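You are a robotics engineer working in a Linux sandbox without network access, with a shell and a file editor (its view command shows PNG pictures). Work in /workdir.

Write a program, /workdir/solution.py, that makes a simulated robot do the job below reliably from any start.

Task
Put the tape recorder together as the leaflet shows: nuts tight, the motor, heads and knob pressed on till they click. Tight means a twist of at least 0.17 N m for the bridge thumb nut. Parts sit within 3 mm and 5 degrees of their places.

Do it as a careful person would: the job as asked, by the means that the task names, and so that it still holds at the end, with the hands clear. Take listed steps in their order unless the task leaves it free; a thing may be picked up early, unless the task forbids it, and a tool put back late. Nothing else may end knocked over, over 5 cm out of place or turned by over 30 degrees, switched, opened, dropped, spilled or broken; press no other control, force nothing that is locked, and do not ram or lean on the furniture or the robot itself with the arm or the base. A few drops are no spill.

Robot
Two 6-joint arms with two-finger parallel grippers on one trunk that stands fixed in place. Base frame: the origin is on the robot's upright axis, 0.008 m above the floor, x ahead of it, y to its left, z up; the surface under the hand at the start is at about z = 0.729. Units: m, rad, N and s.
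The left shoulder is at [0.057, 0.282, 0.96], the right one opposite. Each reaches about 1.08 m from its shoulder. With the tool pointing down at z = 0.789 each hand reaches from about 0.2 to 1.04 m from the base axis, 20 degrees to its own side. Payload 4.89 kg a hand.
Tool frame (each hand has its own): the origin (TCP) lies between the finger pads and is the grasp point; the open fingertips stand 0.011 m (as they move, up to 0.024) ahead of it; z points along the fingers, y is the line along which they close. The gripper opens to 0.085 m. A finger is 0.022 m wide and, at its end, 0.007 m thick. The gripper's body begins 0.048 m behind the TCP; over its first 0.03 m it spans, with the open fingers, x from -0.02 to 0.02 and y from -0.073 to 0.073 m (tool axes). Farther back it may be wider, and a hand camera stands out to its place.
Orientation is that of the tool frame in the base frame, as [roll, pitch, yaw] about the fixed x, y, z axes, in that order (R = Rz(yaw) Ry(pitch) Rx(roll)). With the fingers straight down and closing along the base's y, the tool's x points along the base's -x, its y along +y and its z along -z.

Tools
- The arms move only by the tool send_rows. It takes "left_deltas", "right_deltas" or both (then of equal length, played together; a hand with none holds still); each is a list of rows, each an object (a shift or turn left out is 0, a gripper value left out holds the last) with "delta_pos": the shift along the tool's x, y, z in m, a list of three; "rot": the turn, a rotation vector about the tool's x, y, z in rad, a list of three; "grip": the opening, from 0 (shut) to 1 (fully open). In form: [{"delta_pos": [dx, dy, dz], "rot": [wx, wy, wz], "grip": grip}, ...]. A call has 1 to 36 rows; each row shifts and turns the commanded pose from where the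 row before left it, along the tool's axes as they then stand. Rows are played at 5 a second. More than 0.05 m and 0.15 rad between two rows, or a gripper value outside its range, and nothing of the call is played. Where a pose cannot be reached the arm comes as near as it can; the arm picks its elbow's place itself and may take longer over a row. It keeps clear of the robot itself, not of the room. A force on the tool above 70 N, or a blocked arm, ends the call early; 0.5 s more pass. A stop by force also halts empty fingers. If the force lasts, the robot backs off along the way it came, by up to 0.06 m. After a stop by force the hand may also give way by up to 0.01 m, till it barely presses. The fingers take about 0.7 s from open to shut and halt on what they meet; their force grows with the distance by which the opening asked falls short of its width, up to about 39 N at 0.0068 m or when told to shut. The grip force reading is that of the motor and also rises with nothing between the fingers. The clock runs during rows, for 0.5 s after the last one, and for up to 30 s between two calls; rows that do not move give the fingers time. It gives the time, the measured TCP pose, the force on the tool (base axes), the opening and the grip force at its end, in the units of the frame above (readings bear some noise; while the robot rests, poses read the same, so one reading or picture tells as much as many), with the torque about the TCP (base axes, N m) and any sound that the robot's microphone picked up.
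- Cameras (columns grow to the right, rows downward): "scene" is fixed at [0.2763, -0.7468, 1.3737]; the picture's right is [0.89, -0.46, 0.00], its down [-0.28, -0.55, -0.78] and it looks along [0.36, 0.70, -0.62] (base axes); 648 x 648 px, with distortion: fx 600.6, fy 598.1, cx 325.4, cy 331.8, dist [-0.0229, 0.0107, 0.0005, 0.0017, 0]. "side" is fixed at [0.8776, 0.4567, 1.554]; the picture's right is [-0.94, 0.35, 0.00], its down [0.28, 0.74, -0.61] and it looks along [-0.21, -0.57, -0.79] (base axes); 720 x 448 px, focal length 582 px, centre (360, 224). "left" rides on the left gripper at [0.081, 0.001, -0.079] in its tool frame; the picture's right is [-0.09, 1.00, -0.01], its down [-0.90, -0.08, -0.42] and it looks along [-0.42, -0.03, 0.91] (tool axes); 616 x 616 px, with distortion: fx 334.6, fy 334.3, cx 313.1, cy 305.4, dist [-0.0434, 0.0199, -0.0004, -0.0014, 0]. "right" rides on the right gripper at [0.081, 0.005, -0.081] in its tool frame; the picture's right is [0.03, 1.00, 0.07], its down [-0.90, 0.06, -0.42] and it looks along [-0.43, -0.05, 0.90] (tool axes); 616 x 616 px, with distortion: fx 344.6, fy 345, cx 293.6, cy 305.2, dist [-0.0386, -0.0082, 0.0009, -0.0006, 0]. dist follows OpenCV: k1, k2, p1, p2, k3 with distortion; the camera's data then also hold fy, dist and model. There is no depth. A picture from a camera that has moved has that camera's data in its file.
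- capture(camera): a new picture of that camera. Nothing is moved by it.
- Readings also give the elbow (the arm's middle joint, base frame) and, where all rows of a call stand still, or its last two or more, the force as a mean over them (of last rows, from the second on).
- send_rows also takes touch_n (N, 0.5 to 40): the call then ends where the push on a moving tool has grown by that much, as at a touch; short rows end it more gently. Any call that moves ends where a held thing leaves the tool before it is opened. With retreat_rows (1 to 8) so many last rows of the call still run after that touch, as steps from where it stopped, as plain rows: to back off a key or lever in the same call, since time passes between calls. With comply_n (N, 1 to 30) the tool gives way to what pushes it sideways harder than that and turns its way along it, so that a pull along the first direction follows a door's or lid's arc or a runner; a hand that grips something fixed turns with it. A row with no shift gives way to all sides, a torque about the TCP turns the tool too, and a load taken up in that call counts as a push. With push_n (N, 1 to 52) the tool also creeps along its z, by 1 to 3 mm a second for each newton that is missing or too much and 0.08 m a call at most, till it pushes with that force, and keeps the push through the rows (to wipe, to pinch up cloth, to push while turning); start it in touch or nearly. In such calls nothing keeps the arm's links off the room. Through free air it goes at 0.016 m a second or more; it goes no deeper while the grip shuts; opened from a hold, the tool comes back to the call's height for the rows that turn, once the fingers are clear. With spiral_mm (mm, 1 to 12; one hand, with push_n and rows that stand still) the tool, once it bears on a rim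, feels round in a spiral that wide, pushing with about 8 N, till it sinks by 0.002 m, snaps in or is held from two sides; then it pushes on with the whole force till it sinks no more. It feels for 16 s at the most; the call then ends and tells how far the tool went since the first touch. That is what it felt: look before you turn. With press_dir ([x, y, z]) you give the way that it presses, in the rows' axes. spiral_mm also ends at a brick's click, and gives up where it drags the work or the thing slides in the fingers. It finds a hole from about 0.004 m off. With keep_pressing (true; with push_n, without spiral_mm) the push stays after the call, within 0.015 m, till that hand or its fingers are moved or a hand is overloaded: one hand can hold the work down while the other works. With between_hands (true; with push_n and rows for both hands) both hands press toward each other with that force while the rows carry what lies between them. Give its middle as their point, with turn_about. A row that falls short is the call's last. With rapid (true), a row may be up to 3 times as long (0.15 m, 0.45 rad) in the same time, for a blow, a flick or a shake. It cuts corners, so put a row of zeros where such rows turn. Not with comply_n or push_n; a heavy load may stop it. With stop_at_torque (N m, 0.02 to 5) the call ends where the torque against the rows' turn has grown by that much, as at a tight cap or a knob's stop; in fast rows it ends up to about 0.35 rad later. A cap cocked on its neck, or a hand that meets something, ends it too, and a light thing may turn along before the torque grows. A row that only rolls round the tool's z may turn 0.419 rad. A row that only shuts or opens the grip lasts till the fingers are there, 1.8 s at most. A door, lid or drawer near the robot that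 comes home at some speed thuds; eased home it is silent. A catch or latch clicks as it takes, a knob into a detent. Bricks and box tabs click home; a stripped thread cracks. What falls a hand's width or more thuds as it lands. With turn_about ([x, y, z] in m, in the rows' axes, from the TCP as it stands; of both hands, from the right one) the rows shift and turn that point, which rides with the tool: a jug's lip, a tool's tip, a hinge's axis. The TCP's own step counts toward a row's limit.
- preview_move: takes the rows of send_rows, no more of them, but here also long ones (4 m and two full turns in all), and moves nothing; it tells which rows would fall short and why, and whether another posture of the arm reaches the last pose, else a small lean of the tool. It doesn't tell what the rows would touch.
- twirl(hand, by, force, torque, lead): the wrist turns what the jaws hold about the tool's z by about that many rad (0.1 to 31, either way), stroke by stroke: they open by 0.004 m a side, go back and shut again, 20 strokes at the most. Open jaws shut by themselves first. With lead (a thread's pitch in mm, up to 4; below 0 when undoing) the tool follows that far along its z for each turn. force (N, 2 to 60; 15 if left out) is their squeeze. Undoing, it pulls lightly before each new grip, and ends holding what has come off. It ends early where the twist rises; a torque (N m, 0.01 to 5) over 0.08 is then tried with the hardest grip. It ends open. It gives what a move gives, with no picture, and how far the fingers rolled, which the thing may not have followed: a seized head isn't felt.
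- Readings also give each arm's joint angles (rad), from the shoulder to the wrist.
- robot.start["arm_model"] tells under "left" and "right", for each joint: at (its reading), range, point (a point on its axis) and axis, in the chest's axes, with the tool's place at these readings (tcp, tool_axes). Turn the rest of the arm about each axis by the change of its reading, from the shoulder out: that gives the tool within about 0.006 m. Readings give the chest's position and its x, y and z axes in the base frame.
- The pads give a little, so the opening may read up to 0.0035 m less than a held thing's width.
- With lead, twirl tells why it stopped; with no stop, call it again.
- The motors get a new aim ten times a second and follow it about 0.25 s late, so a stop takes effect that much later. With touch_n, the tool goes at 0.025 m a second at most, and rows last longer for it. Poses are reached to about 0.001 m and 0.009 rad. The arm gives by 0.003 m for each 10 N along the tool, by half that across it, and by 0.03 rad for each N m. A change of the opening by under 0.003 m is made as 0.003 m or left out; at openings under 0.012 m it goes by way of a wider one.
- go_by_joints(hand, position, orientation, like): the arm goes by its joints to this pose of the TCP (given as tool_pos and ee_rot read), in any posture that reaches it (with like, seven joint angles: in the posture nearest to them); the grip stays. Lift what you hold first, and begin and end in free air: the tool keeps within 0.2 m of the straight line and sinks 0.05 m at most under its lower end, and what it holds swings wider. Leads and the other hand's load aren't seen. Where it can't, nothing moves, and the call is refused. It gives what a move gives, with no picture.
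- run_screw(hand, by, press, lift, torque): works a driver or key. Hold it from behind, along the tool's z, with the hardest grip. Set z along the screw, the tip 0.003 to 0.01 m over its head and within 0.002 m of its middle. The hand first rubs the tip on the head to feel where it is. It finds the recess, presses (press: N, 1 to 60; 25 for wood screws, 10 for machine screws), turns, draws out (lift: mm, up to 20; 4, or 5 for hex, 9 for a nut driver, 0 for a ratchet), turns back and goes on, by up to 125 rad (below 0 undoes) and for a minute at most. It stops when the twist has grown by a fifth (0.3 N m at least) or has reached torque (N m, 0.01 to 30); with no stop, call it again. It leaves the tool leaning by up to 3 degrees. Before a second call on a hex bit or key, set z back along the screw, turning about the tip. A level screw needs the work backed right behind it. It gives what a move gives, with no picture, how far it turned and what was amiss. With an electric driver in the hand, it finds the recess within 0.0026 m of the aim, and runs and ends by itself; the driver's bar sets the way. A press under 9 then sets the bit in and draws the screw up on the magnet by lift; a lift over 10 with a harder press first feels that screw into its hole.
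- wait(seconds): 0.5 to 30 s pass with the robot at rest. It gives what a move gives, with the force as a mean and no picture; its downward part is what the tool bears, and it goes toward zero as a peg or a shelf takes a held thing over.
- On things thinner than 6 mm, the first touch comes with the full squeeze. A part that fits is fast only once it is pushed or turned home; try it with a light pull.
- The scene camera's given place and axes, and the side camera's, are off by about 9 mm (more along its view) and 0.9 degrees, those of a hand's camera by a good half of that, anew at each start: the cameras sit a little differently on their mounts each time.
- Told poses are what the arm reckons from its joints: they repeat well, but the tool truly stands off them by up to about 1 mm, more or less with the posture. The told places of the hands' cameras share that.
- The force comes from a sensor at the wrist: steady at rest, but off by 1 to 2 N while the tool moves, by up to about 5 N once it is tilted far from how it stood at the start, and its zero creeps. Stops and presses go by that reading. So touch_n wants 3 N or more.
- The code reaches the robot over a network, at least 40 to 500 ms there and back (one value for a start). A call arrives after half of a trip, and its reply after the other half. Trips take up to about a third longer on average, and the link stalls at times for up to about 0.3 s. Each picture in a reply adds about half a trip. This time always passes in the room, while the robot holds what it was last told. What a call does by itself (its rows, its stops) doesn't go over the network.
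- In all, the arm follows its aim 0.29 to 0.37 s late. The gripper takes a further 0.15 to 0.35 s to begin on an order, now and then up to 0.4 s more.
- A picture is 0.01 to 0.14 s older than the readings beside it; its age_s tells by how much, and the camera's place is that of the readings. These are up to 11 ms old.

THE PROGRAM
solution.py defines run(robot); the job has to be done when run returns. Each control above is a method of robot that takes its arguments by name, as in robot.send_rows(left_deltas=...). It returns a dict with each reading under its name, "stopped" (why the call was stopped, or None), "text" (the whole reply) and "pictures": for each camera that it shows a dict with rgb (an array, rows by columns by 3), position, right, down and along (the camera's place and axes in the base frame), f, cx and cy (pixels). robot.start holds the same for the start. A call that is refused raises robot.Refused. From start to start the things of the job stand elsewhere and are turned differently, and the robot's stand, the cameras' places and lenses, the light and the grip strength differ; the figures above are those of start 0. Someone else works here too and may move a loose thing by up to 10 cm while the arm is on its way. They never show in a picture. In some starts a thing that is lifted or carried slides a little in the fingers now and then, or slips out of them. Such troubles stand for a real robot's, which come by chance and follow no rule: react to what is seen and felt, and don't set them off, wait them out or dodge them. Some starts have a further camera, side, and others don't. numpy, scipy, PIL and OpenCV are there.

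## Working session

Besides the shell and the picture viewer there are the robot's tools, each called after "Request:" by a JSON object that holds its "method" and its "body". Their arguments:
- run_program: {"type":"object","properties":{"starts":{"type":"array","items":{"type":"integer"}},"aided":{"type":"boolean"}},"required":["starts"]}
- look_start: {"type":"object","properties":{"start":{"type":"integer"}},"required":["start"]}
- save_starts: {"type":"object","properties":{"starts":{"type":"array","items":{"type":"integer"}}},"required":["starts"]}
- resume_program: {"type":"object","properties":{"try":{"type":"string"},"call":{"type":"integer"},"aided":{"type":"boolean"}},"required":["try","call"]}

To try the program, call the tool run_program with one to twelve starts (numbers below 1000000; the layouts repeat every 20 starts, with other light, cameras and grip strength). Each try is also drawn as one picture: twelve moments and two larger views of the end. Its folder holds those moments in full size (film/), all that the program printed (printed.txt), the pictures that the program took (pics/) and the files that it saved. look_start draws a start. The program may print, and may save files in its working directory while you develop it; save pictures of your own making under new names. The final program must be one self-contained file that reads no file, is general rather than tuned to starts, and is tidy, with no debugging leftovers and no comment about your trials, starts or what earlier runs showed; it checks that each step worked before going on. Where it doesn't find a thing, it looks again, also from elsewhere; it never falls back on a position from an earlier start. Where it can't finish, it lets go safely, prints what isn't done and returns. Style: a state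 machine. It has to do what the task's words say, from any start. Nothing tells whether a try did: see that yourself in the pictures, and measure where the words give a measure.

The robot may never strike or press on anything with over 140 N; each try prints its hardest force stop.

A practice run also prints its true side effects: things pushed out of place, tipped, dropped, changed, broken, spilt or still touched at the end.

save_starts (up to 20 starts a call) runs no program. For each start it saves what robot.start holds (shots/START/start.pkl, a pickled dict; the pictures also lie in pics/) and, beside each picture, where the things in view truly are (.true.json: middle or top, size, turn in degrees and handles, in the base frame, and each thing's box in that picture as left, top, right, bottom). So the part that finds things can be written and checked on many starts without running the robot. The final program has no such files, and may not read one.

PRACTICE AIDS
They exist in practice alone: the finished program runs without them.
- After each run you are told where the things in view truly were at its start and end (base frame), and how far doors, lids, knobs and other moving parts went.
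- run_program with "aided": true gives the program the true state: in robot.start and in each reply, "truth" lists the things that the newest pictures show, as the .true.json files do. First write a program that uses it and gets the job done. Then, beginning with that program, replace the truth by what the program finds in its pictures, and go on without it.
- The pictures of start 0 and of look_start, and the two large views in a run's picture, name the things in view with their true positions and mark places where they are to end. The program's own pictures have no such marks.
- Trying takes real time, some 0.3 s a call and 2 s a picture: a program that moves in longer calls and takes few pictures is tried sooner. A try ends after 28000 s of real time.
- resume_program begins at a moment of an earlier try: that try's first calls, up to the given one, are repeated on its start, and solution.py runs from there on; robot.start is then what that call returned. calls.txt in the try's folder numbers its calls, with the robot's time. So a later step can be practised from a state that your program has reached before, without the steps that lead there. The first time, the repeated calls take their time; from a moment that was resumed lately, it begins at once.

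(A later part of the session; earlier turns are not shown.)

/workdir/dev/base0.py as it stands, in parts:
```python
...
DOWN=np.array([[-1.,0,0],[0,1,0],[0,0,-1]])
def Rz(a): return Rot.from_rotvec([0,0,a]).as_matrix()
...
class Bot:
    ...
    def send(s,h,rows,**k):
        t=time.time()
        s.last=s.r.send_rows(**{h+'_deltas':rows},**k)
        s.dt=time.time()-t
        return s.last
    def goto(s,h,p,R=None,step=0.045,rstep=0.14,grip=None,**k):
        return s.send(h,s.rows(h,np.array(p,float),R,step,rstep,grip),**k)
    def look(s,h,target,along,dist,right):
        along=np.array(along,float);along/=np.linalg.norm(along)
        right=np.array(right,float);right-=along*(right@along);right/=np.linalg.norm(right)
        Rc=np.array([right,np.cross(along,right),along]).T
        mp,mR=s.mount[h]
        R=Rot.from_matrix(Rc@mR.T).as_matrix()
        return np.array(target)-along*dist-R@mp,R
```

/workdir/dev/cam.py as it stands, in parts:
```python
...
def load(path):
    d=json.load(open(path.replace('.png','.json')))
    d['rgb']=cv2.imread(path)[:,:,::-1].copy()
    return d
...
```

Request:
{"method": "run_program", "body": {"starts": [0], "aided": true}}

```text
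start 0: the program ran to its end; ended at 199 s after 164 calls; force stops 0; side effects: none; picture: runs/003_start0/film.png
truly, at the start (base frame, m): tape recorder case middle [0.676, -0.162, 0.762], turned -93.0 degrees; capstan flywheel middle [0.513, 0.063, 0.749], turned -39.0 degrees; idler wheel middle [0.606, -0.342, 0.735], turned -169.0 degrees; reel platter middle [0.591, 0.211, 0.737], turned -2.0 degrees; reel platter middle [0.503, -0.004, 0.737], turned 64.0 degrees; head bridge middle [0.794, 0.11, 0.738], turned 4.0 degrees; pinch roller middle [0.497, -0.397, 0.735], turned -3.0 degrees; tape guide middle [0.486, -0.158, 0.736], turned 28.0 degrees; tape guide middle [0.562, -0.231, 0.736], turned 146.0 degrees; full tape reel middle [0.804, -0.007, 0.735], turned -10.0 degrees; empty tape reel middle [0.615, 0.019, 0.735], turned 39.0 degrees; tape motor middle [0.673, 0.205, 0.743], turned 108.0 degrees; bridge thumb nut middle [0.584, 0.155, 0.736], turned -109.0 degrees; bridge thumb nut middle [0.52, -0.23, 0.736], turned 69.0 degrees; erase head middle [0.812, -0.319, 0.735], turned 160.0 degrees; play head middle [0.615, 0.095, 0.735], turned 7.0 degrees
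truly, at the end (base frame, m): tape recorder case middle [0.676, -0.162, 0.762], turned -93.0 degrees; capstan flywheel middle [0.513, 0.063, 0.749], turned -39.0 degrees; idler wheel middle [0.559, -0.265, 0.735], turned -173.0 degrees; reel platter middle [0.591, 0.211, 0.737], turned -2.0 degrees; reel platter middle [0.503, -0.004, 0.737], turned 64.0 degrees; head bridge middle [0.794, 0.11, 0.738], turned 4.0 degrees; pinch roller middle [0.497, -0.397, 0.735], turned -3.0 degrees; tape guide middle [0.486, -0.158, 0.736], turned 28.0 degrees; tape guide middle [0.562, -0.231, 0.736], turned 146.0 degrees; full tape reel middle [0.804, -0.007, 0.735], turned -10.0 degrees; empty tape reel middle [0.615, 0.019, 0.735], turned 39.0 degrees; tape motor middle [0.673, 0.205, 0.743], turned 108.0 degrees; bridge thumb nut middle [0.584, 0.155, 0.736], turned -109.0 degrees; bridge thumb nut middle [0.52, -0.23, 0.736], turned 69.0 degrees; erase head middle [0.812, -0.319, 0.735], turned 160.0 degrees; play head middle [0.615, 0.095, 0.735], turned 7.0 degrees
[{'name': 'tape recorder case', 'centre': [0.676, -0.162, 0.762], 'size': [0.214, 0.149, 0.067], 'yaw': -93.0, 'tilt': 0, 'foot_top_z': [0.729, 0.796]}, {'name': 'capstan flywheel', 'centre': [0.513, 0.063, 0.749], 'size': [0.05, 0.05, 0.039], 'yaw': -39.0, 'tilt': 0, 'foot_top_z': [0.729, 0.768]}]
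case None [-0.0004 -0.001   0.0004]
taken 
case None [-0.0003  0.0005 -0.001 ]
case None [ 0.0002 -0.0005  0.0001]
case None [ 0.0002 -0.0002  0.0005]
case None [-0.0006 -0.0001 -0.0008]
case None [ 0.0003  0.0005 -0.0001]
case None [ 0.001   0.0005 -0.0005]
case None [-0.0005 -0.0006  0.0007]
case None [ 0.0003  0.0004 -0.0009]
case None [-0.0003  0.0001  0.0003]
knob None [ 0.0006  0.0004 -0.0002]
knob None [ 0.0004 -0.0003 -0.0011]
erase None [-0.     -0.0006  0.    ]
erase None [ 0.0005  0.0002 -0.0009]
idler None [ 0.0004 -0.0013  0.    ]
idler None [ 0.0003 -0.0005 -0.0004]
pinch None [-0.0001 -0.0005 -0.0004]
pinch None [ 0.0001  0.0005 -0.0002]
nut None [-0.0003 -0.0005 -0.0007]
nut None [-0.0002  0.0002  0.0001]
guide None [ 0.0002 -0.0001 -0.0001]
guide None [ 0.0008 -0.     -0.0002]
case None [-0.0003 -0.0003  0.    ]
case None [ 0.0168 -0.0006 -0.0027]
case None [0.0002 0.0003 0.0002]
case None [-0.     -0.0003  0.    ]
case None [ 0.0001  0.     -0.0002]
case None [-0.0004 -0.0006 -0.0001]
case None [0.0002 0.0002 0.0003]
case None [-0.0008  0.0001 -0.0009]
case None [ 0.0067 -0.0012  0.0004]
bridge None [-0.0018 -0.0002  0.0001]
bridge None [ 0.     -0.0003 -0.0004]
motor None [-0.0001  0.0004 -0.0011]
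motor None [ 0.0006 -0.0001 -0.0001]
motor None [0.     0.0003 0.0002]
motor None [-0.0002  0.0002 -0.    ]
play None [-0.0313 -0.1204 -0.0657]
play None [-0.0329 -0.1091 -0.0852]
play None [-0.0003  0.0004 -0.0004]
play None [ 0.0006 -0.0001  0.0003]
fly None [-0.0005 -0.      0.0003]
fly None [-0.0001 -0.0005 -0.0004]
platter None [ 0.0005 -0.0004 -0.0003]
platter None [ 0.0003 -0.0005 -0.0015]
empty None [0.0006 0.0004 0.0006]
empty None [-0.0004 -0.0001 -0.    ]
full None [ 0.0115  0.0004 -0.0039]
full None [ 0.0004  0.0001 -0.0002]
```

```bash
cd /workdir && python3 -c "
import pickle,cv2,numpy as np
L=pickle.load(open('runs/003_start0/log.pkl','rb'))
print([(i,l['tag']) for i,l in enumerate(L)])
def crop(i,r,s):
    p=L[i]['pic'];cx,cy=int(p['cx']),int(p['cy'])
    im=p['rgb'][cy-r:cy+r,cx-r:cx+r,::-1]
    return cv2.resize(cv2.rotate(im,cv2.ROTATE_180),(s,s),interpolation=cv2.INTER_CUBIC)
cv2.imwrite('v/a.png',np.vstack([np.hstack([crop(0,230,800),crop(1,230,800)]),np.hstack([crop(6,230,800),crop(8,230,800)])]))
ids=list(range(10,22))+list(range(33,49))
ims=[crop(i,95 if L[i]['tag'] in('fly','empty','full','motor','platter') else 60,270) for i in ids]
cv2.imwrite('v/b.png',np.vstack([np.hstack(ims[k*7:k*7+7]) for k in range(4)]))
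cv2.imwrite('v/c.png',np.hstack([crop(31,230,800),crop(32,280,800)]))
"
```

```text
[(0, 'case'), (1, 'case'), (2, 'case'), (3, 'case'), (4, 'case'), (5, 'case'), (6, 'case'), (7, 'case'), (8, 'case'), (9, 'case'), (10, 'knob'), (11, 'knob'), (12, 'erase'), (13, 'erase'), (14, 'idler'), (15, 'idler'), (16, 'pinch'), (17, 'pinch'), (18, 'nut'), (19, 'nut'), (20, 'guide'), (21, 'guide'), (22, 'case'), (23, 'case'), (24, 'case'), (25, 'case'), (26, 'case'), (27, 'case'), (28, 'case'), (29, 'case'), (30, 'case'), (31, 'bridge'), (32, 'bridge'), (33, 'motor'), (34, 'motor'), (35, 'motor'), (36, 'motor'), (37, 'play'), (38, 'play'), (39, 'play'), (40, 'play'), (41, 'fly'), (42, 'fly'), (43, 'platter'), (44, 'platter'), (45, 'empty'), (46, 'empty'), (47, 'full'), (48, 'full')]
```

View /workdir/v/a.png

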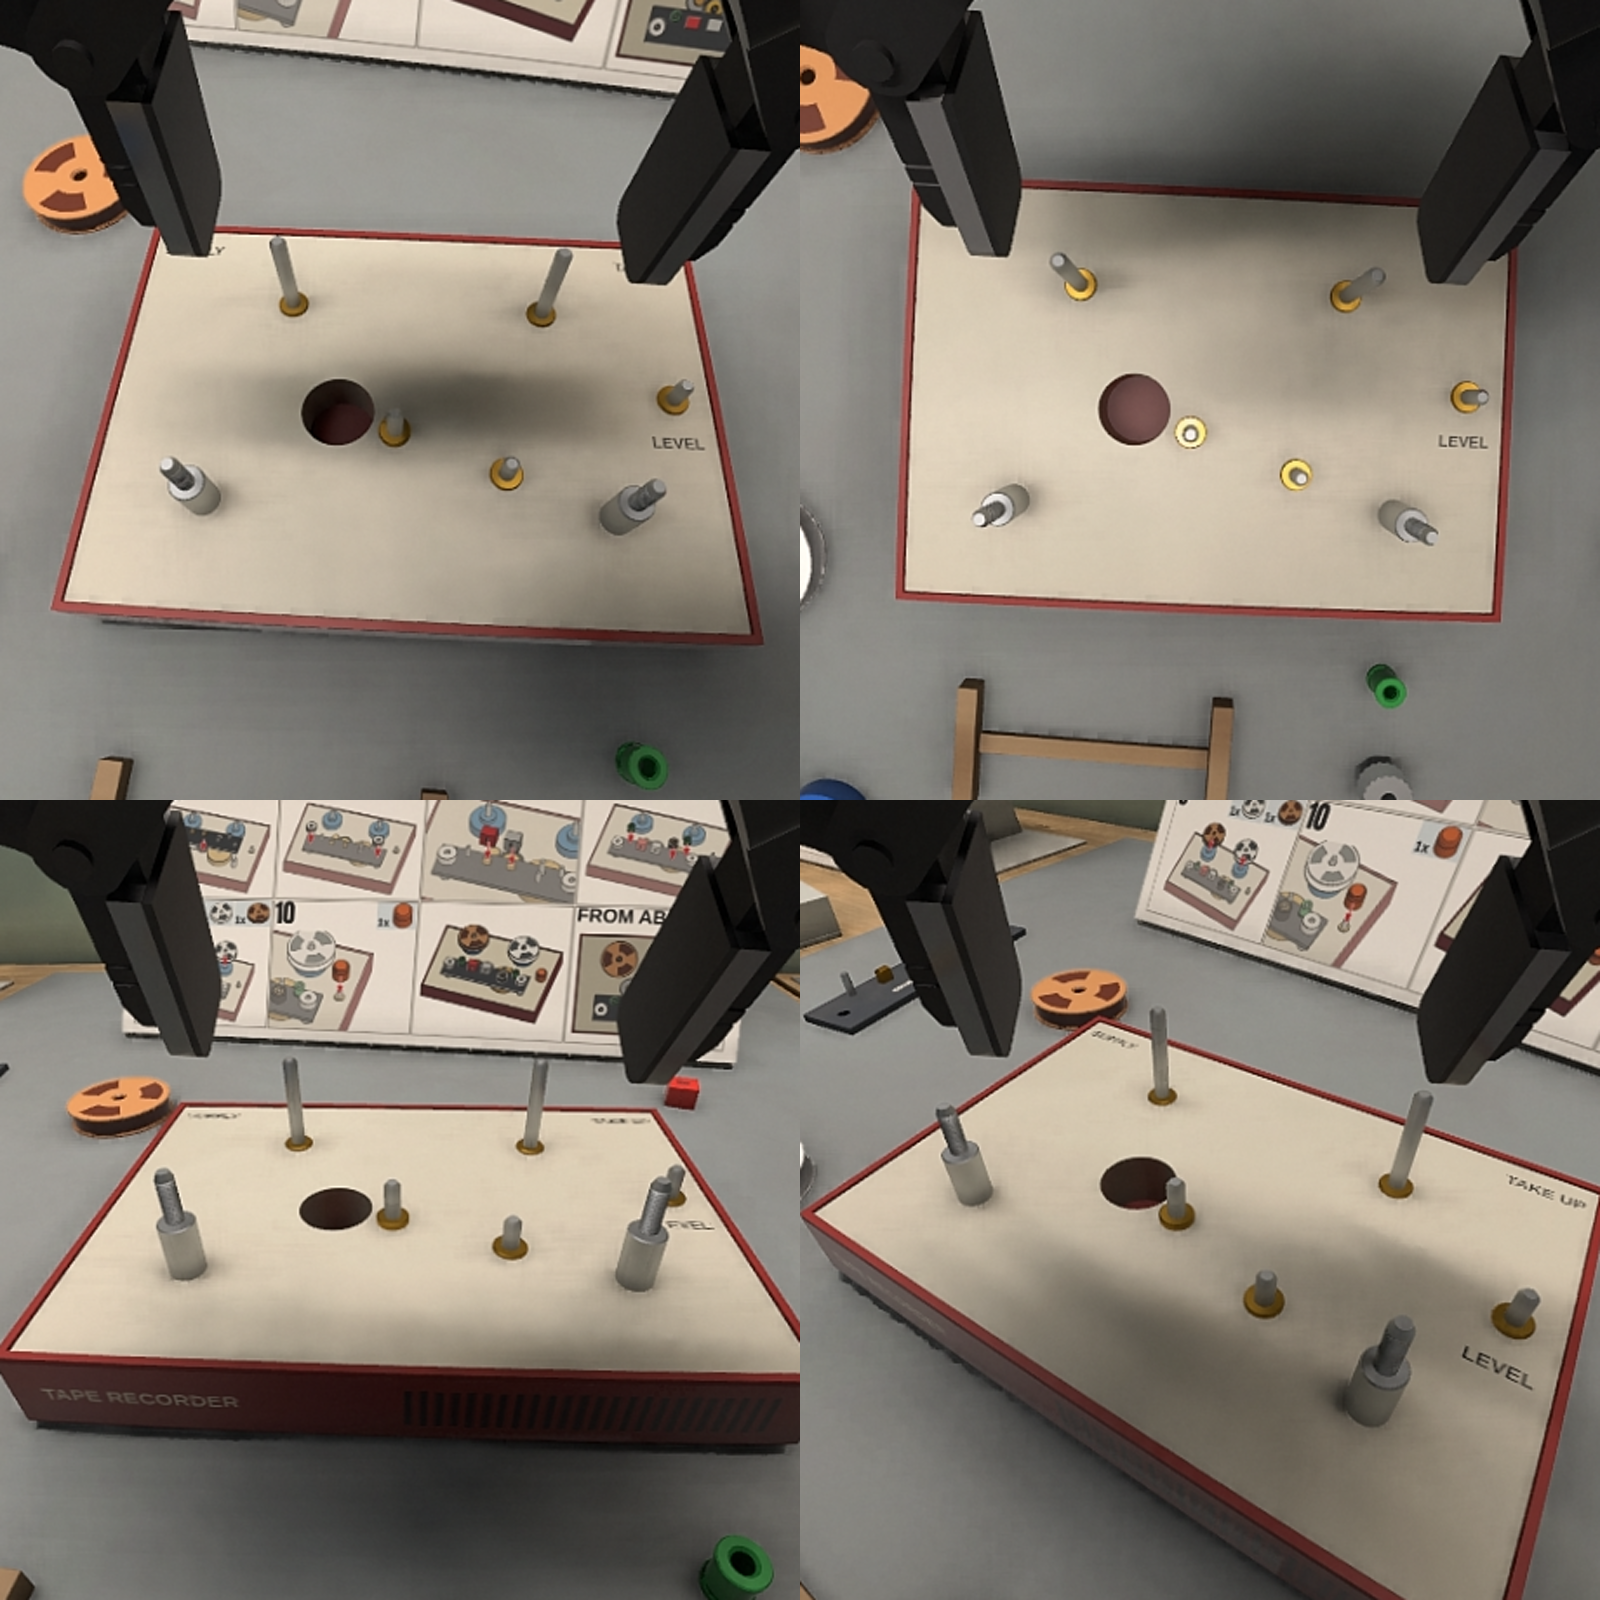

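View /workdir/v/b.png

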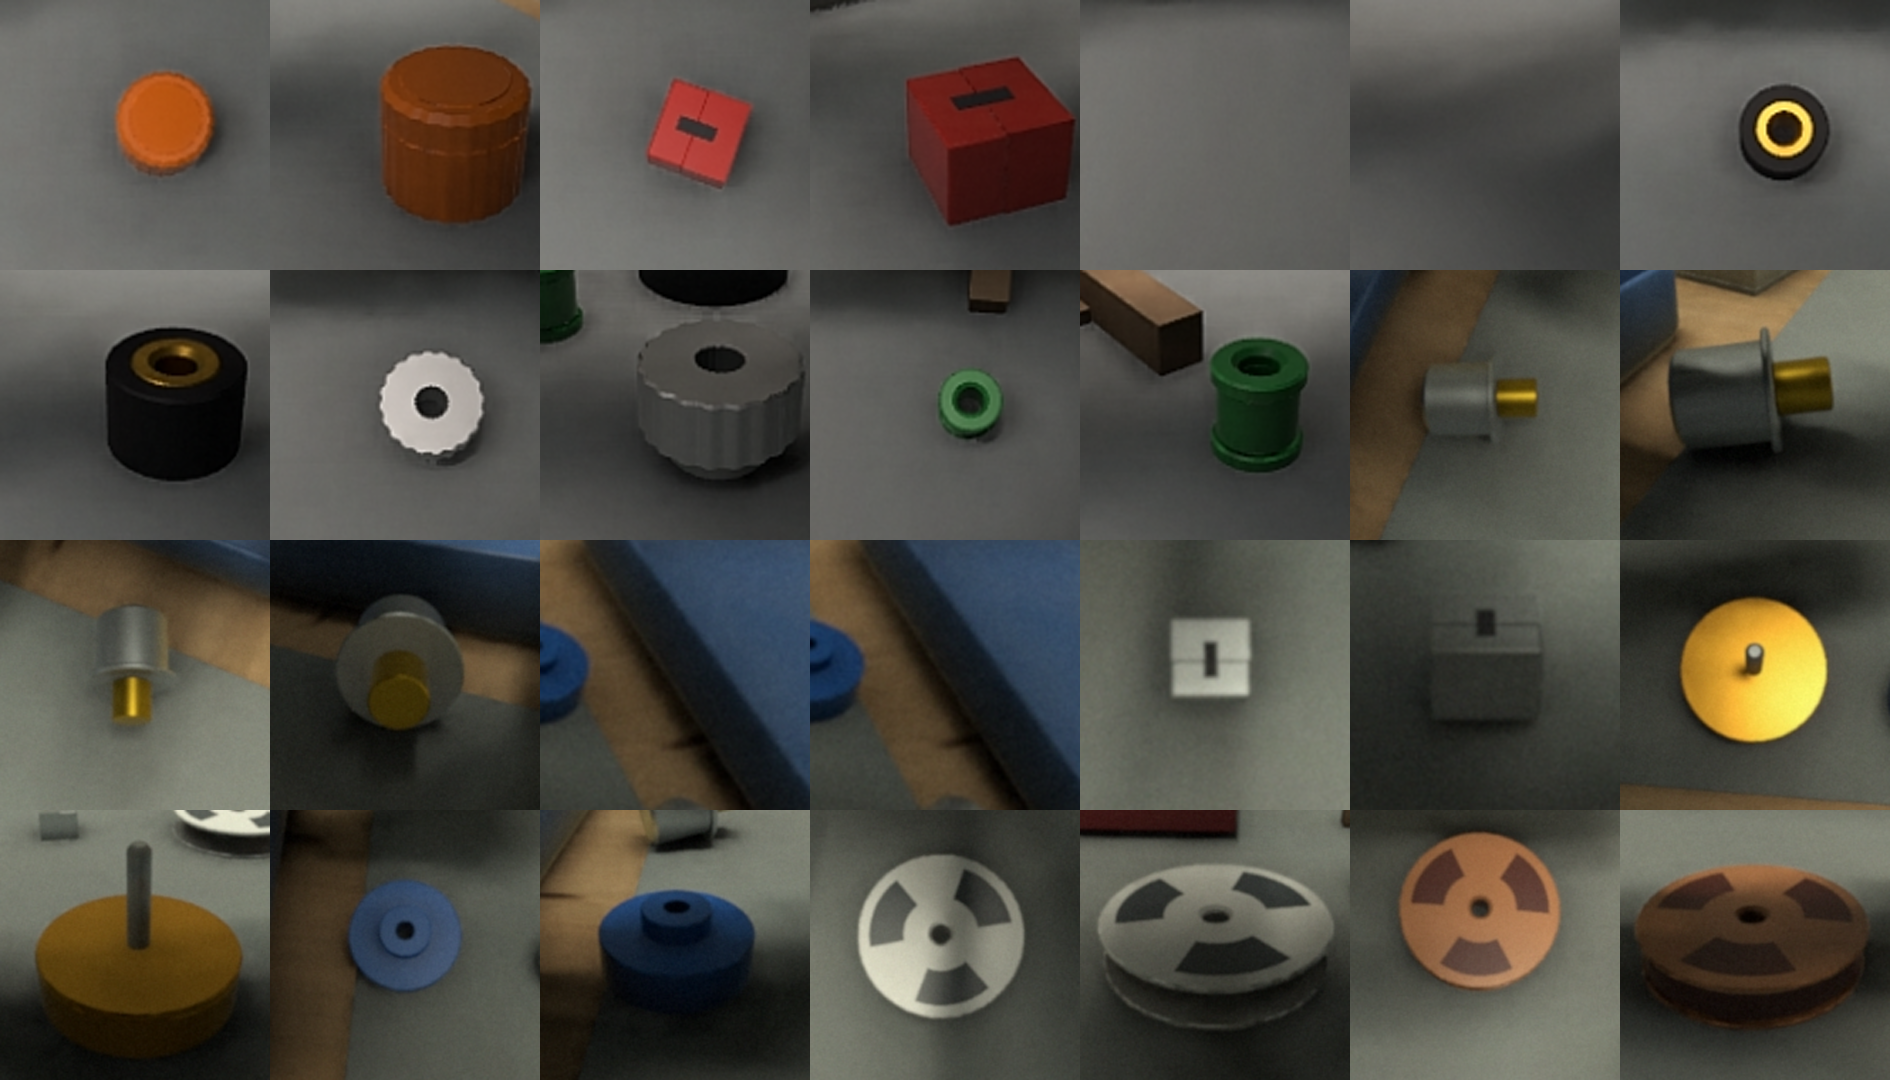

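View /workdir/v/c.png

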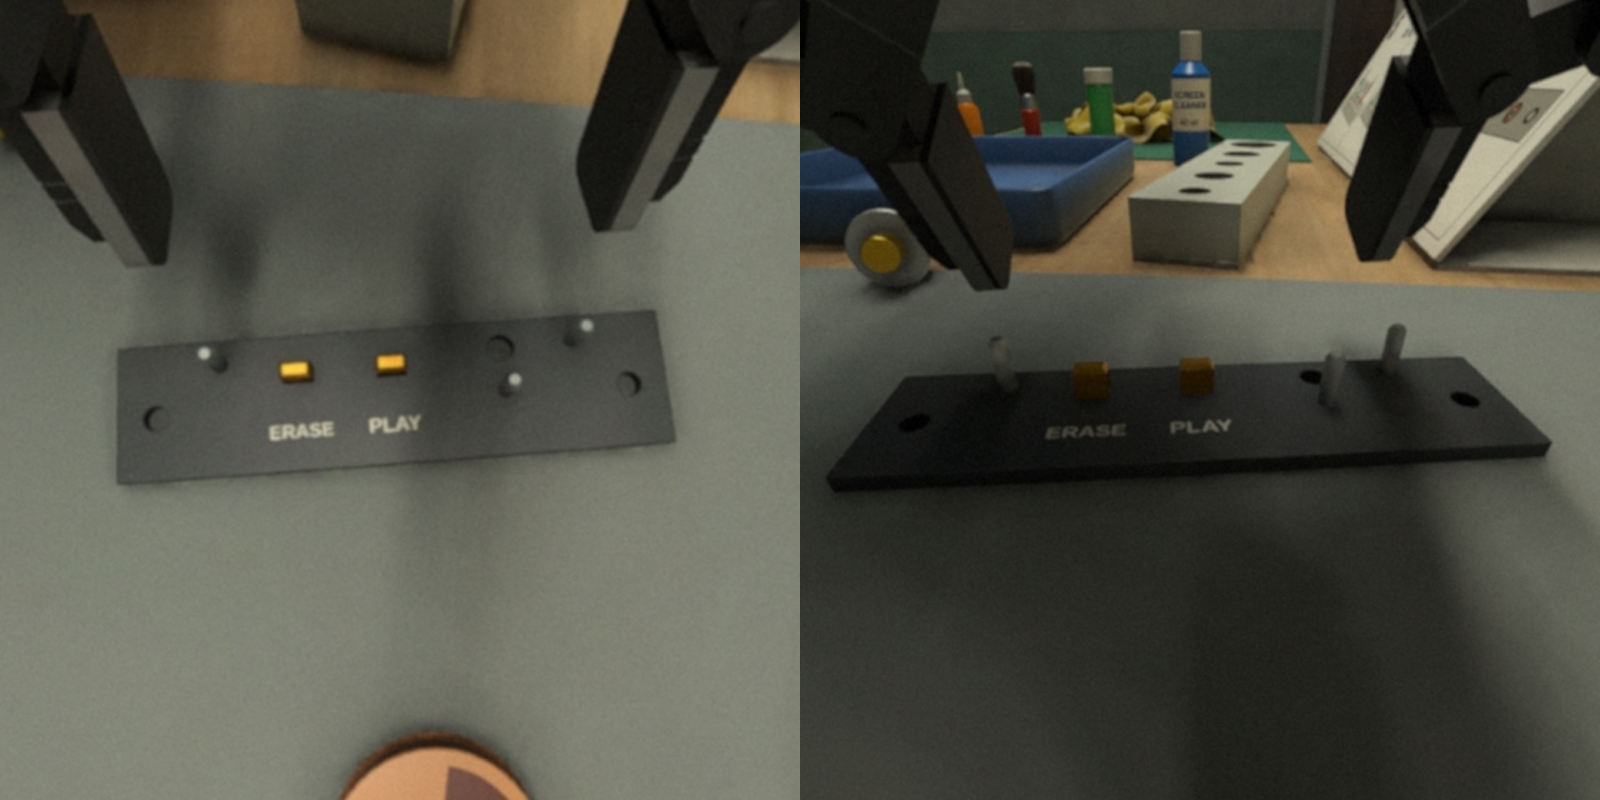

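```bash
cd /workdir && cat dev/base0.py > solution.py; cat >> solution.py <<'EOF'
def run(robot):
    b=Bot(robot)
    log=[]
    def shot(h,tag):
        b.last=robot.wait(seconds=0.5)
        c=robot.capture(camera=h)
        log.append(dict(tag=tag,hand=h,pic=c['pictures'][h],read={k:v for k,v in b.last.items() if k not in('pictures','text')}))
    def view(h,tgt,az,el,d,tag):
        al=np.array([np.cos(az)*np.cos(el),np.sin(az)*np.cos(el),-np.sin(el)])
        p,R=b.look(h,np.array(tgt),al,d,[-np.sin(az),np.cos(az),0])
        r=b.goto(h,p,R)
        shot(h,tag)
    D=np.radians
    def pr(tag,h='right'):
        r=b.last
        print(tag,r['time'],r['stopped'],r[h+'_tool_pos'],r[h+'_ee_rot'],r[h+'_ft_force'],r[h+'_finger_gap'],r[h+'_finger_force'])
    view('right',[.812,-.319,.735],D(70),D(45),.12,'erase')
    b.goto('right',[.7,-.35,.9],DOWN);pr('goto')
    b.goto('right',[.7,-.35,.8],DOWN);pr('goto')
    for i in range(2):
        b.last=robot.wait(seconds=0.5);pr('wait')
    for i in range(3):
        b.send('right',[{}]);pr('zero')
    for i in range(6):
        b.send('right',[{'delta_pos':[0.0002,0.0002,0]}]);pr('small')
    for i in range(6):
        b.send('right',[{'delta_pos':[-0.0002,-0.0002,0]}]);pr('-small')
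    for i in range(4):
        b.send('right',[{'delta_pos':[0,0,0.005]}]);pr('down5')
    for g in (1,.75,.5,.3,.15,0):
        b.goto('right',[.7,-.35,.77],DOWN,grip=g);pr('up')
        b.send('right',[{'grip':g}]);pr('grip')
        shot('right','finger')
        b.send('right',[{'delta_pos':[0,0,0.001]}]*36,touch_n=3);pr('touch')
        if g==1: print(b.last['text'])
        b.last=robot.wait(seconds=0.5);pr('wait')
    b.goto('right',[.6,-.12,.9],DOWN,grip=1)
    for yaw,g in ((0,1),(90,1),(90,.3),(45,.3),(-90,.3)):
        b.goto('right',[.6,-.12,.9],Rz(D(yaw))@DOWN,grip=g)
        view('left',[.6,-.12,.99],D(-90),D(10),.33,'gripper')
    pickle.dump(log,open('log.pkl','wb'))
    r=robot.preview_move(left_deltas=[{'delta_pos':[0,0,.3]}]);print(r)
    r=robot.preview_move(left_deltas=[{'delta_pos':[0,0,-.03]}]);print(r)
EOF
```

```text
(no output)
```

Request:
{"method": "run_program", "body": {"starts": [0], "aided": true}}

```text
start 0: the program ran to its end; ended at 111 s after 85 calls; force stops 0; side effects: none; picture: runs/004_start0/film.png
truly, at the start (base frame, m): tape recorder case middle [0.676, -0.162, 0.762], turned -93.0 degrees; capstan flywheel middle [0.513, 0.063, 0.749], turned -39.0 degrees; idler wheel middle [0.606, -0.342, 0.735], turned -169.0 degrees; reel platter middle [0.591, 0.211, 0.737], turned -2.0 degrees; reel platter middle [0.503, -0.004, 0.737], turned 64.0 degrees; head bridge middle [0.794, 0.11, 0.738], turned 4.0 degrees; pinch roller middle [0.497, -0.397, 0.735], turned -3.0 degrees; tape guide middle [0.486, -0.158, 0.736], turned 28.0 degrees; tape guide middle [0.562, -0.231, 0.736], turned 146.0 degrees; full tape reel middle [0.804, -0.007, 0.735], turned -10.0 degrees; empty tape reel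 middle [0.615, 0.019, 0.735], turned 39.0 degrees; tape motor middle [0.673, 0.205, 0.743], turned 108.0 degrees; bridge thumb nut middle [0.584, 0.155, 0.736], turned -109.0 degrees; bridge thumb nut middle [0.52, -0.23, 0.736], turned 69.0 degrees; erase head middle [0.812, -0.319, 0.735], turned 160.0 degrees; play head middle [0.615, 0.095, 0.735], turned 7.0 degrees
truly, at the end (base frame, m): tape recorder case middle [0.676, -0.162, 0.762], turned -93.0 degrees; capstan flywheel middle [0.513, 0.063, 0.749], turned -39.0 degrees; idler wheel middle [0.606, -0.342, 0.735], turned -169.0 degrees; reel platter middle [0.591, 0.211, 0.737], turned -2.0 degrees; reel platter middle [0.503, -0.004, 0.737], turned 64.0 degrees; head bridge middle [0.794, 0.11, 0.738], turned 4.0 degrees; pinch roller middle [0.497, -0.397, 0.735], turned -3.0 degrees; tape guide middle [0.486, -0.158, 0.736], turned 28.0 degrees; tape guide middle [0.562, -0.231, 0.736], turned 146.0 degrees; full tape reel middle [0.804, -0.007, 0.735], turned -10.0 degrees; empty tape reel middle [0.615, 0.019, 0.735], turned 39.0 degrees; tape motor middle [0.673, 0.205, 0.743], turned 108.0 degrees; bridge thumb nut middle [0.584, 0.155, 0.736], turned -109.0 degrees; bridge thumb nut middle [0.52, -0.23, 0.736], turned 69.0 degrees; erase head middle [0.733, -0.331, 0.735], turned 173.0 degrees; play head middle [0.615, 0.095, 0.735], turned 7.0 degrees
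, 'yaw': 7.0, 'tilt': 90, 'foot_top_z': [0.729, 0.741]}], 'pictures': {}}
{'stopped': None, 'text': 'every row is in reach', 'every row is in reach': '', 'truth': [{'name': 'tape recorder case', 'centre': [0.676, -0.162, 0.762], 'size': [0.214, 0.149, 0.067], 'yaw': -93.0, 'tilt': 0, 'foot_top_z': [0.729, 0.796]}, {'name': 'capstan flywheel', 'centre': [0.513, 0.063, 0.749], 'size': [0.05, 0.05, 0.039], 'yaw': -39.0, 'tilt': 0, 'foot_top_z': [0.729, 0.768]}, {'name': 'idler wheel', 'centre': [0.606, -0.342, 0.735], 'size': [0.028, 0.028, 0.011], 'yaw': -169.0, 'tilt': 0, 'foot_top_z': [0.729, 0.74]}, {'name': 'reel platter', 'centre': [0.591, 0.211, 0.737], 'size': [0.037, 0.037, 0.017], 'yaw': -2.0, 'tilt': 0, 'foot_top_z': [0.729, 0.746]}, {'name': 'reel platter', 'centre': [0.503, -0.004, 0.737], 'size': [0.037, 0.037, 0.017], 'yaw': 64.0, 'tilt': 0, 'foot_top_z': [0.729, 0.746]}, {'name': 'head bridge', 'centre': [0.794, 0.11, 0.738], 'size': [0.155, 0.039, 0.018], 'yaw': 4.0, 'tilt': 0, 'foot_top_z': [0.729, 0.748]}, {'name': 'pinch roller', 'centre': [0.497, -0.397, 0.735], 'size': [0.017, 0.017, 0.012], 'yaw': -3.0, 'tilt': 0, 'foot_top_z': [0.729, 0.741]}, {'name': 'tape guide', 'centre': [0.486, -0.158, 0.736], 'size': [0.012, 0.012, 0.013], 'yaw': 28.0, 'tilt': 0, 'foot_top_z': [0.729, 0.742]}, {'name': 'tape guide', 'centre': [0.562, -0.231, 0.736], 'size': [0.012, 0.012, 0.013], 'yaw': 146.0, 'tilt': 0, 'foot_top_z': [0.729, 0.742]}, {'name': 'full tape reel', 'centre': [0.804, -0.007, 0.735], 'size': [0.054, 0.054, 0.011], 'yaw': -10.0, 'tilt': 0, 'foot_top_z': [0.729, 0.74]}, {'name': 'empty tape reel', 'centre': [0.615, 0.019, 0.735], 'size': [0.054, 0.054, 0.011], 'yaw': 39.0, 'tilt': 0, 'foot_top_z': [0.729, 0.74]}, {'name': 'tape motor', 'centre': [0.673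, 0.205, 0.743], 'size': [0.03, 0.03, 0.036], 'yaw': 108.0, 'tilt': 82, 'foot_top_z': [0.726, 0.76]}, {'name': 'bridge thumb nut', 'centre': [0.584, 0.155, 0.736], 'size': [0.02, 0.02, 0.014], 'yaw': -109.0, 'tilt': 0, 'foot_top_z': [0.729, 0.743]}, {'name': 'bridge thumb nut', 'centre': [0.52, -0.23, 0.736], 'size': [0.02, 0.02, 0.014], 'yaw': 69.0, 'tilt': 0, 'foot_top_z': [0.729, 0.743]}, {'name': 'erase head', 'centre': [0.733, -0.331, 0.735], 'size': [0.016, 0.012, 0.016], 'yaw': 173.0, 'tilt': 90, 'foot_top_z': [0.729, 0.741]}, {'name': 'play head', 'centre': [0.615, 0.095, 0.735], 'size': [0.016, 0.012, 0.016], 'yaw': 7.0, 'tilt': 90, 'foot_top_z': [0.729, 0.741]}], 'pictures': {}}
```

```bash
cd /workdir && cat runs/004_start0/printed.txt | grep -v '^left_\|^chest'; python3 -c "
import pickle,cv2,numpy as np
L=pickle.load(open('runs/004_start0/log.pkl','rb'))
print([(i,l['tag']) for i,l in enumerate(L)])
ims=[cv2.rotate(L[i]['pic']['rgb'][:,:,::-1],cv2.ROTATE_180) for i in (0,3,5,7,8,9)]
cv2.imwrite('v/a.png',np.vstack([np.hstack(ims[:3]),np.hstack(ims[3:])]))
"
```

```text
goto 6.2 None [0.6997, -0.3507, 0.9003] [-3.138, 0.002, -3.138] [0.0, 0.2, 0.1] 0.0851 0.0
goto 7.5 None [0.7006, -0.3492, 0.8002] [-3.142, -0.005, -3.136] [-0.5, 0.6, 0.4] 0.0851 0.1
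wait 8.6 None [0.7004, -0.3493, 0.8004] [-3.142, -0.005, -3.136] [-0.1, 0.2, 0.3] 0.0851 0.1
wait 9.7 None [0.7003, -0.3493, 0.8003] [-3.142, -0.005, -3.136] [0.0, 0.1, 0.4] 0.0851 0.1
zero 10.6 None [0.7004, -0.3493, 0.8003] [-3.142, -0.005, -3.136] [0.0, 0.1, 0.6] 0.0851 0.2
zero 11.4 None [0.7003, -0.3493, 0.8003] [-3.142, -0.005, -3.136] [-0.2, 0.0, 0.6] 0.0851 0.0
zero 12.3 None [0.7004, -0.3493, 0.8003] [-3.142, -0.005, -3.136] [-0.3, 0.2, 0.4] 0.0851 0.0
small 13.2 None [0.7003, -0.3493, 0.8003] [-3.142, -0.005, -3.136] [-0.2, 0.1, 0.2] 0.0851 0.0
small 14.1 None [0.7004, -0.3493, 0.8003] [-3.142, -0.005, -3.136] [-0.8, 0.2, 0.5] 0.0851 0.1
small 15.0 None [0.6993, -0.3491, 0.8003] [-3.142, -0.005, -3.136] [0.1, -0.2, 0.2] 0.0851 0.1
small 15.9 None [0.6994, -0.3491, 0.8004] [-3.142, -0.005, -3.136] [-0.1, -0.2, 0.3] 0.0851 0.0
small 16.8 None [0.6994, -0.3491, 0.8004] [-3.142, -0.005, -3.136] [0.1, -0.4, 0.0] 0.0851 0.0
small 17.7 None [0.6994, -0.3491, 0.8003] [-3.142, -0.005, -3.136] [0.1, 0.2, 0.2] 0.0851 0.1
-small 18.6 None [0.6994, -0.3491, 0.8004] [-3.142, -0.005, -3.136] [0.0, -0.2, -0.1] 0.0851 0.0
-small 19.5 None [0.6994, -0.3491, 0.8004] [-3.142, -0.005, -3.136] [0.3, -0.3, 0.6] 0.0851 0.2
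-small 20.4 None [0.6994, -0.3491, 0.8004] [-3.142, -0.005, -3.136] [0.4, -0.3, 0.0] 0.0851 0.1
-small 21.2 None [0.6994, -0.3491, 0.8004] [-3.142, -0.005, -3.136] [0.4, 0.0, 0.0] 0.0851 0.0
-small 22.1 None [0.7002, -0.3494, 0.8004] [-3.142, -0.005, -3.136] [-0.1, -0.1, 0.1] 0.0851 0.0
-small 23.0 None [0.7002, -0.3494, 0.8004] [-3.142, -0.005, -3.136] [-0.5, -0.3, 0.7] 0.0851 0.0
down5 23.9 None [0.7002, -0.3495, 0.7951] [3.141, -0.007, -3.136] [-0.3, -0.5, 0.7] 0.0851 0.0
down5 24.8 None [0.7004, -0.3492, 0.79] [3.142, -0.005, -3.137] [0.0, 0.1, 0.8] 0.0851 0.1
down5 25.7 None [0.7006, -0.3492, 0.7856] [3.142, -0.005, -3.137] [0.0, -0.1, 0.1] 0.0851 0.0
down5 26.6 None [0.7002, -0.3493, 0.7804] [3.142, -0.005, -3.137] [-0.7, 0.3, 0.2] 0.0851 0.2
up 27.5 None [0.6998, -0.3504, 0.7698] [3.135, -0.002, 3.136] [-0.2, -0.1, 0.5] 0.0851 0.0
grip 28.4 None [0.6998, -0.3504, 0.77] [3.135, -0.002, 3.136] [0.0, 0.2, 0.4] 0.0851 0.0
touch 36.7 stopped in row 33 (right hand): the force on the tool changed by as much as was asked; the commanded pose now lies on the row's line, as far along as the tool got [0.7001, -0.3501, 0.7403] [3.135, -0.002, 3.136] [-0.5, 0.1, 1.1] 0.0851 0.2
time: 36.7
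right_tool_pos: [0.7001, -0.3501, 0.7403]
right_ee_rot: [3.135, -0.002, 3.136]
right_ft_force: [-0.5, 0.1, 1.1]
right_wrist_torque: [0.02, -0.06, 0.01]
right_finger_gap: 0.0851
right_finger_force: 0.2
right_joint angles: [-0.103, 0.71, 0.0, 1.731, 2.44, 1.566, -0.098]
right_elbow: [0.3359, -0.4418, 1.2821]
right joints allow a turn about the tool's z of: [3.142, -2.967]
stopped in row 33 (right hand): the force on the tool changed by as much as was asked; the commanded pose now lies on the row's line, as far along as the tool got
wait 37.8 None [0.7001, -0.3502, 0.7403] [3.135, -0.002, 3.136] [-0.2, 0.0, 0.7] 0.0851 0.1
up 39.3 None [0.6994, -0.3491, 0.77] [-3.136, 0.002, -3.138] [0.0, 0.1, -0.4] 0.0644 0.0
grip 40.2 None [0.6994, -0.3491, 0.7699] [-3.136, 0.002, -3.138] [0.4, 0.5, -0.7] 0.0644 0.1
touch 47.1 stopped in row 25 (right hand): the force on the tool changed by as much as was asked; the commanded pose now lies on the row's line, as far along as the tool got [0.7003, -0.35, 0.7472] [-3.138, 0.002, -3.138] [0.0, 0.2, 1.0] 0.0644 0.0
wait 48.2 None [0.7003, -0.3499, 0.7472] [-3.136, 0.003, -3.138] [0.2, 0.3, 1.0] 0.0644 0.0
up 49.7 None [0.6995, -0.3499, 0.77] [3.135, -0.002, 3.135] [0.2, 0.1, -0.2] 0.0425 0.0
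grip 50.6 None [0.6995, -0.3499, 0.7699] [3.135, -0.002, 3.135] [0.3, 0.1, -0.4] 0.0425 0.1
touch 56.4 stopped in row 20 (right hand): the force on the tool changed by as much as was asked; the commanded pose now lies on the row's line, as far along as the tool got [0.6998, -0.35, 0.7514] [3.135, -0.002, 3.136] [-0.2, -0.2, 1.1] 0.0425 0.1
wait 57.5 None [0.6999, -0.3501, 0.7514] [3.135, -0.002, 3.136] [-0.1, 0.1, 0.8] 0.0425 0.1
up 59.0 None [0.6991, -0.3493, 0.7703] [-3.136, 0.002, -3.138] [0.2, -0.2, -0.1] 0.0252 0.2
grip 59.9 None [0.6992, -0.3494, 0.7702] [-3.136, 0.002, -3.138] [0.1, 0.0, -0.2] 0.0252 0.1
touch 65.5 stopped in row 19 (right hand): the force on the tool changed by as much as was asked; the commanded pose now lies on the row's line, as far along as the tool got [0.6998, -0.3497, 0.753] [-3.138, 0.002, -3.138] [-0.3, 0.0, 1.2] 0.0252 0.2
wait 66.6 None [0.6998, -0.3497, 0.7531] [-3.136, 0.002, -3.138] [-0.5, -0.2, 0.8] 0.0252 0.0
up 68.1 None [0.7002, -0.3499, 0.7695] [-3.141, -0.004, -3.138] [0.0, 0.2, -0.4] 0.0126 0.0
grip 69.0 None [0.7002, -0.3499, 0.7695] [-3.141, -0.004, -3.138] [-0.4, 0.7, -0.4] 0.0126 0.0
touch 74.5 stopped in row 19 (right hand): the force on the tool changed by as much as was asked; the commanded pose now lies on the row's line, as far along as the tool got [0.7, -0.3496, 0.7534] [-3.141, -0.004, -3.138] [0.0, -0.3, 1.3] 0.0126 0.1
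wait 75.6 None [0.7001, -0.3496, 0.7534] [-3.141, -0.004, -3.138] [0.2, -0.4, 0.3] 0.0126 0.1
up 77.1 None [0.6998, -0.3504, 0.7698] [3.138, 0.007, 3.136] [0.1, 0.0, -0.2] 0.0 28.5
grip 78.0 None [0.6998, -0.3504, 0.7698] [3.138, 0.007, 3.136] [0.1, -0.1, -0.1] 0.0 29.0
touch 83.6 stopped in row 19 (right hand): the force on the tool changed by as much as was asked; the commanded pose now lies on the row's line, as far along as the tool got [0.7001, -0.3507, 0.7531] [3.138, 0.007, 3.136] [-0.1, 0.4, 1.6] 0.0 28.7
wait 84.7 None [0.7001, -0.3507, 0.7531] [3.138, 0.007, 3.136] [-0.6, 0.2, 0.8] 0.0 28.9
{'stopped': None, 'text': 'every row is in reach', 'every row is in reach': '', 'truth': [{'name': 'tape recorder case', 'centre': [0.676, -0.162, 0.762], 'size': [0.214, 0.149, 0.067], 'yaw': -93.0, 'tilt': 0, 'foot_top_z': [0.729, 0.796]}, {'name': 'capstan flywheel', 'centre': [0.513, 0.063, 0.749], 'size': [0.05, 0.05, 0.039], 'yaw': -39.0, 'tilt': 0, 'foot_top_z': [0.729, 0.768]}, {'name': 'idler wheel', 'centre': [0.606, -0.342, 0.735], 'size': [0.028, 0.028, 0.011], 'yaw': -169.0, 'tilt': 0, 'foot_top_z': [0.729, 0.74]}, {'name': 'reel platter', 'centre': [0.591, 0.211, 0.737], 'size': [0.037, 0.037, 0.017], 'yaw': -2.0, 'tilt': 0, 'foot_top_z': [0.729, 0.746]}, {'name': 'reel platter', 'centre': [0.503, -0.004, 0.737], 'size': [0.037, 0.037, 0.017], 'yaw': 64.0, 'tilt': 0, 'foot_top_z': [0.729, 0.746]}, {'name': 'head bridge', 'centre': [0.794, 0.11, 0.738], 'size': [0.155, 0.039, 0.018], 'yaw': 4.0, 'tilt': 0, 'foot_top_z': [0.729, 0.748]}, {'name': 'pinch roller', 'centre': [0.497, -0.397, 0.735], 'size': [0.017, 0.017, 0.012], 'yaw': -3.0, 'tilt': 0, 'foot_top_z': [0.729, 0.741]}, {'name': 'tape guide', 'centre': [0.486, -0.158, 0.736], 'size': [0.012, 0.012, 0.013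], 'yaw': 28.0, 'tilt': 0, 'foot_top_z': [0.729, 0.742]}, {'name': 'tape guide', 'centre': [0.562, -0.231, 0.736], 'size': [0.012, 0.012, 0.013], 'yaw': 146.0, 'tilt': 0, 'foot_top_z': [0.729, 0.742]}, {'name': 'full tape reel', 'centre': [0.804, -0.007, 0.735], 'size': [0.054, 0.054, 0.011], 'yaw': -10.0, 'tilt': 0, 'foot_top_z': [0.729, 0.74]}, {'name': 'empty tape reel', 'centre': [0.615, 0.019, 0.735], 'size': [0.054, 0.054, 0.011], 'yaw': 39.0, 'tilt': 0, 'foot_top_z': [0.729, 0.74]}, {'name': 'tape motor', 'centre': [0.673, 0.205, 0.743], 'size': [0.03, 0.03, 0.036], 'yaw': 108.0, 'tilt': 82, 'foot_top_z': [0.726, 0.76]}, {'name': 'bridge thumb nut', 'centre': [0.584, 0.155, 0.736], 'size': [0.02, 0.02, 0.014], 'yaw': -109.0, 'tilt': 0, 'foot_top_z': [0.729, 0.743]}, {'name': 'bridge thumb nut', 'centre': [0.52, -0.23, 0.736], 'size': [0.02, 0.02, 0.014], 'yaw': 69.0, 'tilt': 0, 'foot_top_z': [0.729, 0.743]}, {'name': 'erase head', 'centre': [0.733, -0.331, 0.735], 'size': [0.016, 0.012, 0.016], 'yaw': 173.0, 'tilt': 90, 'foot_top_z': [0.729, 0.741]}, {'name': 'play head', 'centre': [0.615, 0.095, 0.735], 'size': [0.016, 0.012, 0.016], 'yaw': 7.0, 'tilt': 90, 'foot_top_z': [0.729, 0.741]}], 'pictures': {}}
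{'stopped': None, 'text': 'every row is in reach', 'every row is in reach': '', 'truth': [{'name': 'tape recorder case', 'centre': [0.676, -0.162, 0.762], 'size': [0.214, 0.149, 0.067], 'yaw': -93.0, 'tilt': 0, 'foot_top_z': [0.729, 0.796]}, {'name': 'capstan flywheel', 'centre': [0.513, 0.063, 0.749], 'size': [0.05, 0.05, 0.039], 'yaw': -39.0, 'tilt': 0, 'foot_top_z': [0.729, 0.768]}, {'name': 'idler wheel', 'centre': [0.606, -0.342, 0.735], 'size': [0.028, 0.028, 0.011], 'yaw': -169.0, 'tilt': 0, 'foot_top_z': [0.729, 0.74]}, {'name': 'reel platter', 'centre': [0.591, 0.211, 0.737], 'size': [0.037, 0.037, 0.017], 'yaw': -2.0, 'tilt': 0, 'foot_top_z': [0.729, 0.746]}, {'name': 'reel platter', 'centre': [0.503, -0.004, 0.737], 'size': [0.037, 0.037, 0.017], 'yaw': 64.0, 'tilt': 0, 'foot_top_z': [0.729, 0.746]}, {'name': 'head bridge', 'centre': [0.794, 0.11, 0.738], 'size': [0.155, 0.039, 0.018], 'yaw': 4.0, 'tilt': 0, 'foot_top_z': [0.729, 0.748]}, {'name': 'pinch roller', 'centre': [0.497, -0.397, 0.735], 'size': [0.017, 0.017, 0.012], 'yaw': -3.0, 'tilt': 0, 'foot_top_z': [0.729, 0.741]}, {'name': 'tape guide', 'centre': [0.486, -0.158, 0.736], 'size': [0.012, 0.012, 0.013], 'yaw': 28.0, 'tilt': 0, 'foot_top_z': [0.729, 0.742]}, {'name': 'tape guide', 'centre': [0.562, -0.231, 0.736], 'size': [0.012, 0.012, 0.013], 'yaw': 146.0, 'tilt': 0, 'foot_top_z': [0.729, 0.742]}, {'name': 'full tape reel', 'centre': [0.804, -0.007, 0.735], 'size': [0.054, 0.054, 0.011], 'yaw': -10.0, 'tilt': 0, 'foot_top_z': [0.729, 0.74]}, {'name': 'empty tape reel', 'centre': [0.615, 0.019, 0.735], 'size': [0.054, 0.054, 0.011], 'yaw': 39.0, 'tilt': 0, 'foot_top_z': [0.729, 0.74]}, {'name': 'tape motor', 'centre': [0.673, 0.205, 0.743], 'size': [0.03, 0.03, 0.036], 'yaw': 108.0, 'tilt': 82, 'foot_top_z':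 [0.726, 0.76]}, {'name': 'bridge thumb nut', 'centre': [0.584, 0.155, 0.736], 'size': [0.02, 0.02, 0.014], 'yaw': -109.0, 'tilt': 0, 'foot_top_z': [0.729, 0.743]}, {'name': 'bridge thumb nut', 'centre': [0.52, -0.23, 0.736], 'size': [0.02, 0.02, 0.014], 'yaw': 69.0, 'tilt': 0, 'foot_top_z': [0.729, 0.743]}, {'name': 'erase head', 'centre': [0.733, -0.331, 0.735], 'size': [0.016, 0.012, 0.016], 'yaw': 173.0, 'tilt': 90, 'foot_top_z': [0.729, 0.741]}, {'name': 'play head', 'centre': [0.615, 0.095, 0.735], 'size': [0.016, 0.012, 0.016], 'yaw': 7.0, 'tilt': 90, 'foot_top_z': [0.729, 0.741]}], 'pictures': {}}
[(0, 'erase'), (1, 'finger'), (2, 'finger'), (3, 'finger'), (4, 'finger'), (5, 'finger'), (6, 'finger'), (7, 'gripper'), (8, 'gripper'), (9, 'gripper'), (10, 'gripper'), (11, 'gripper')]
```

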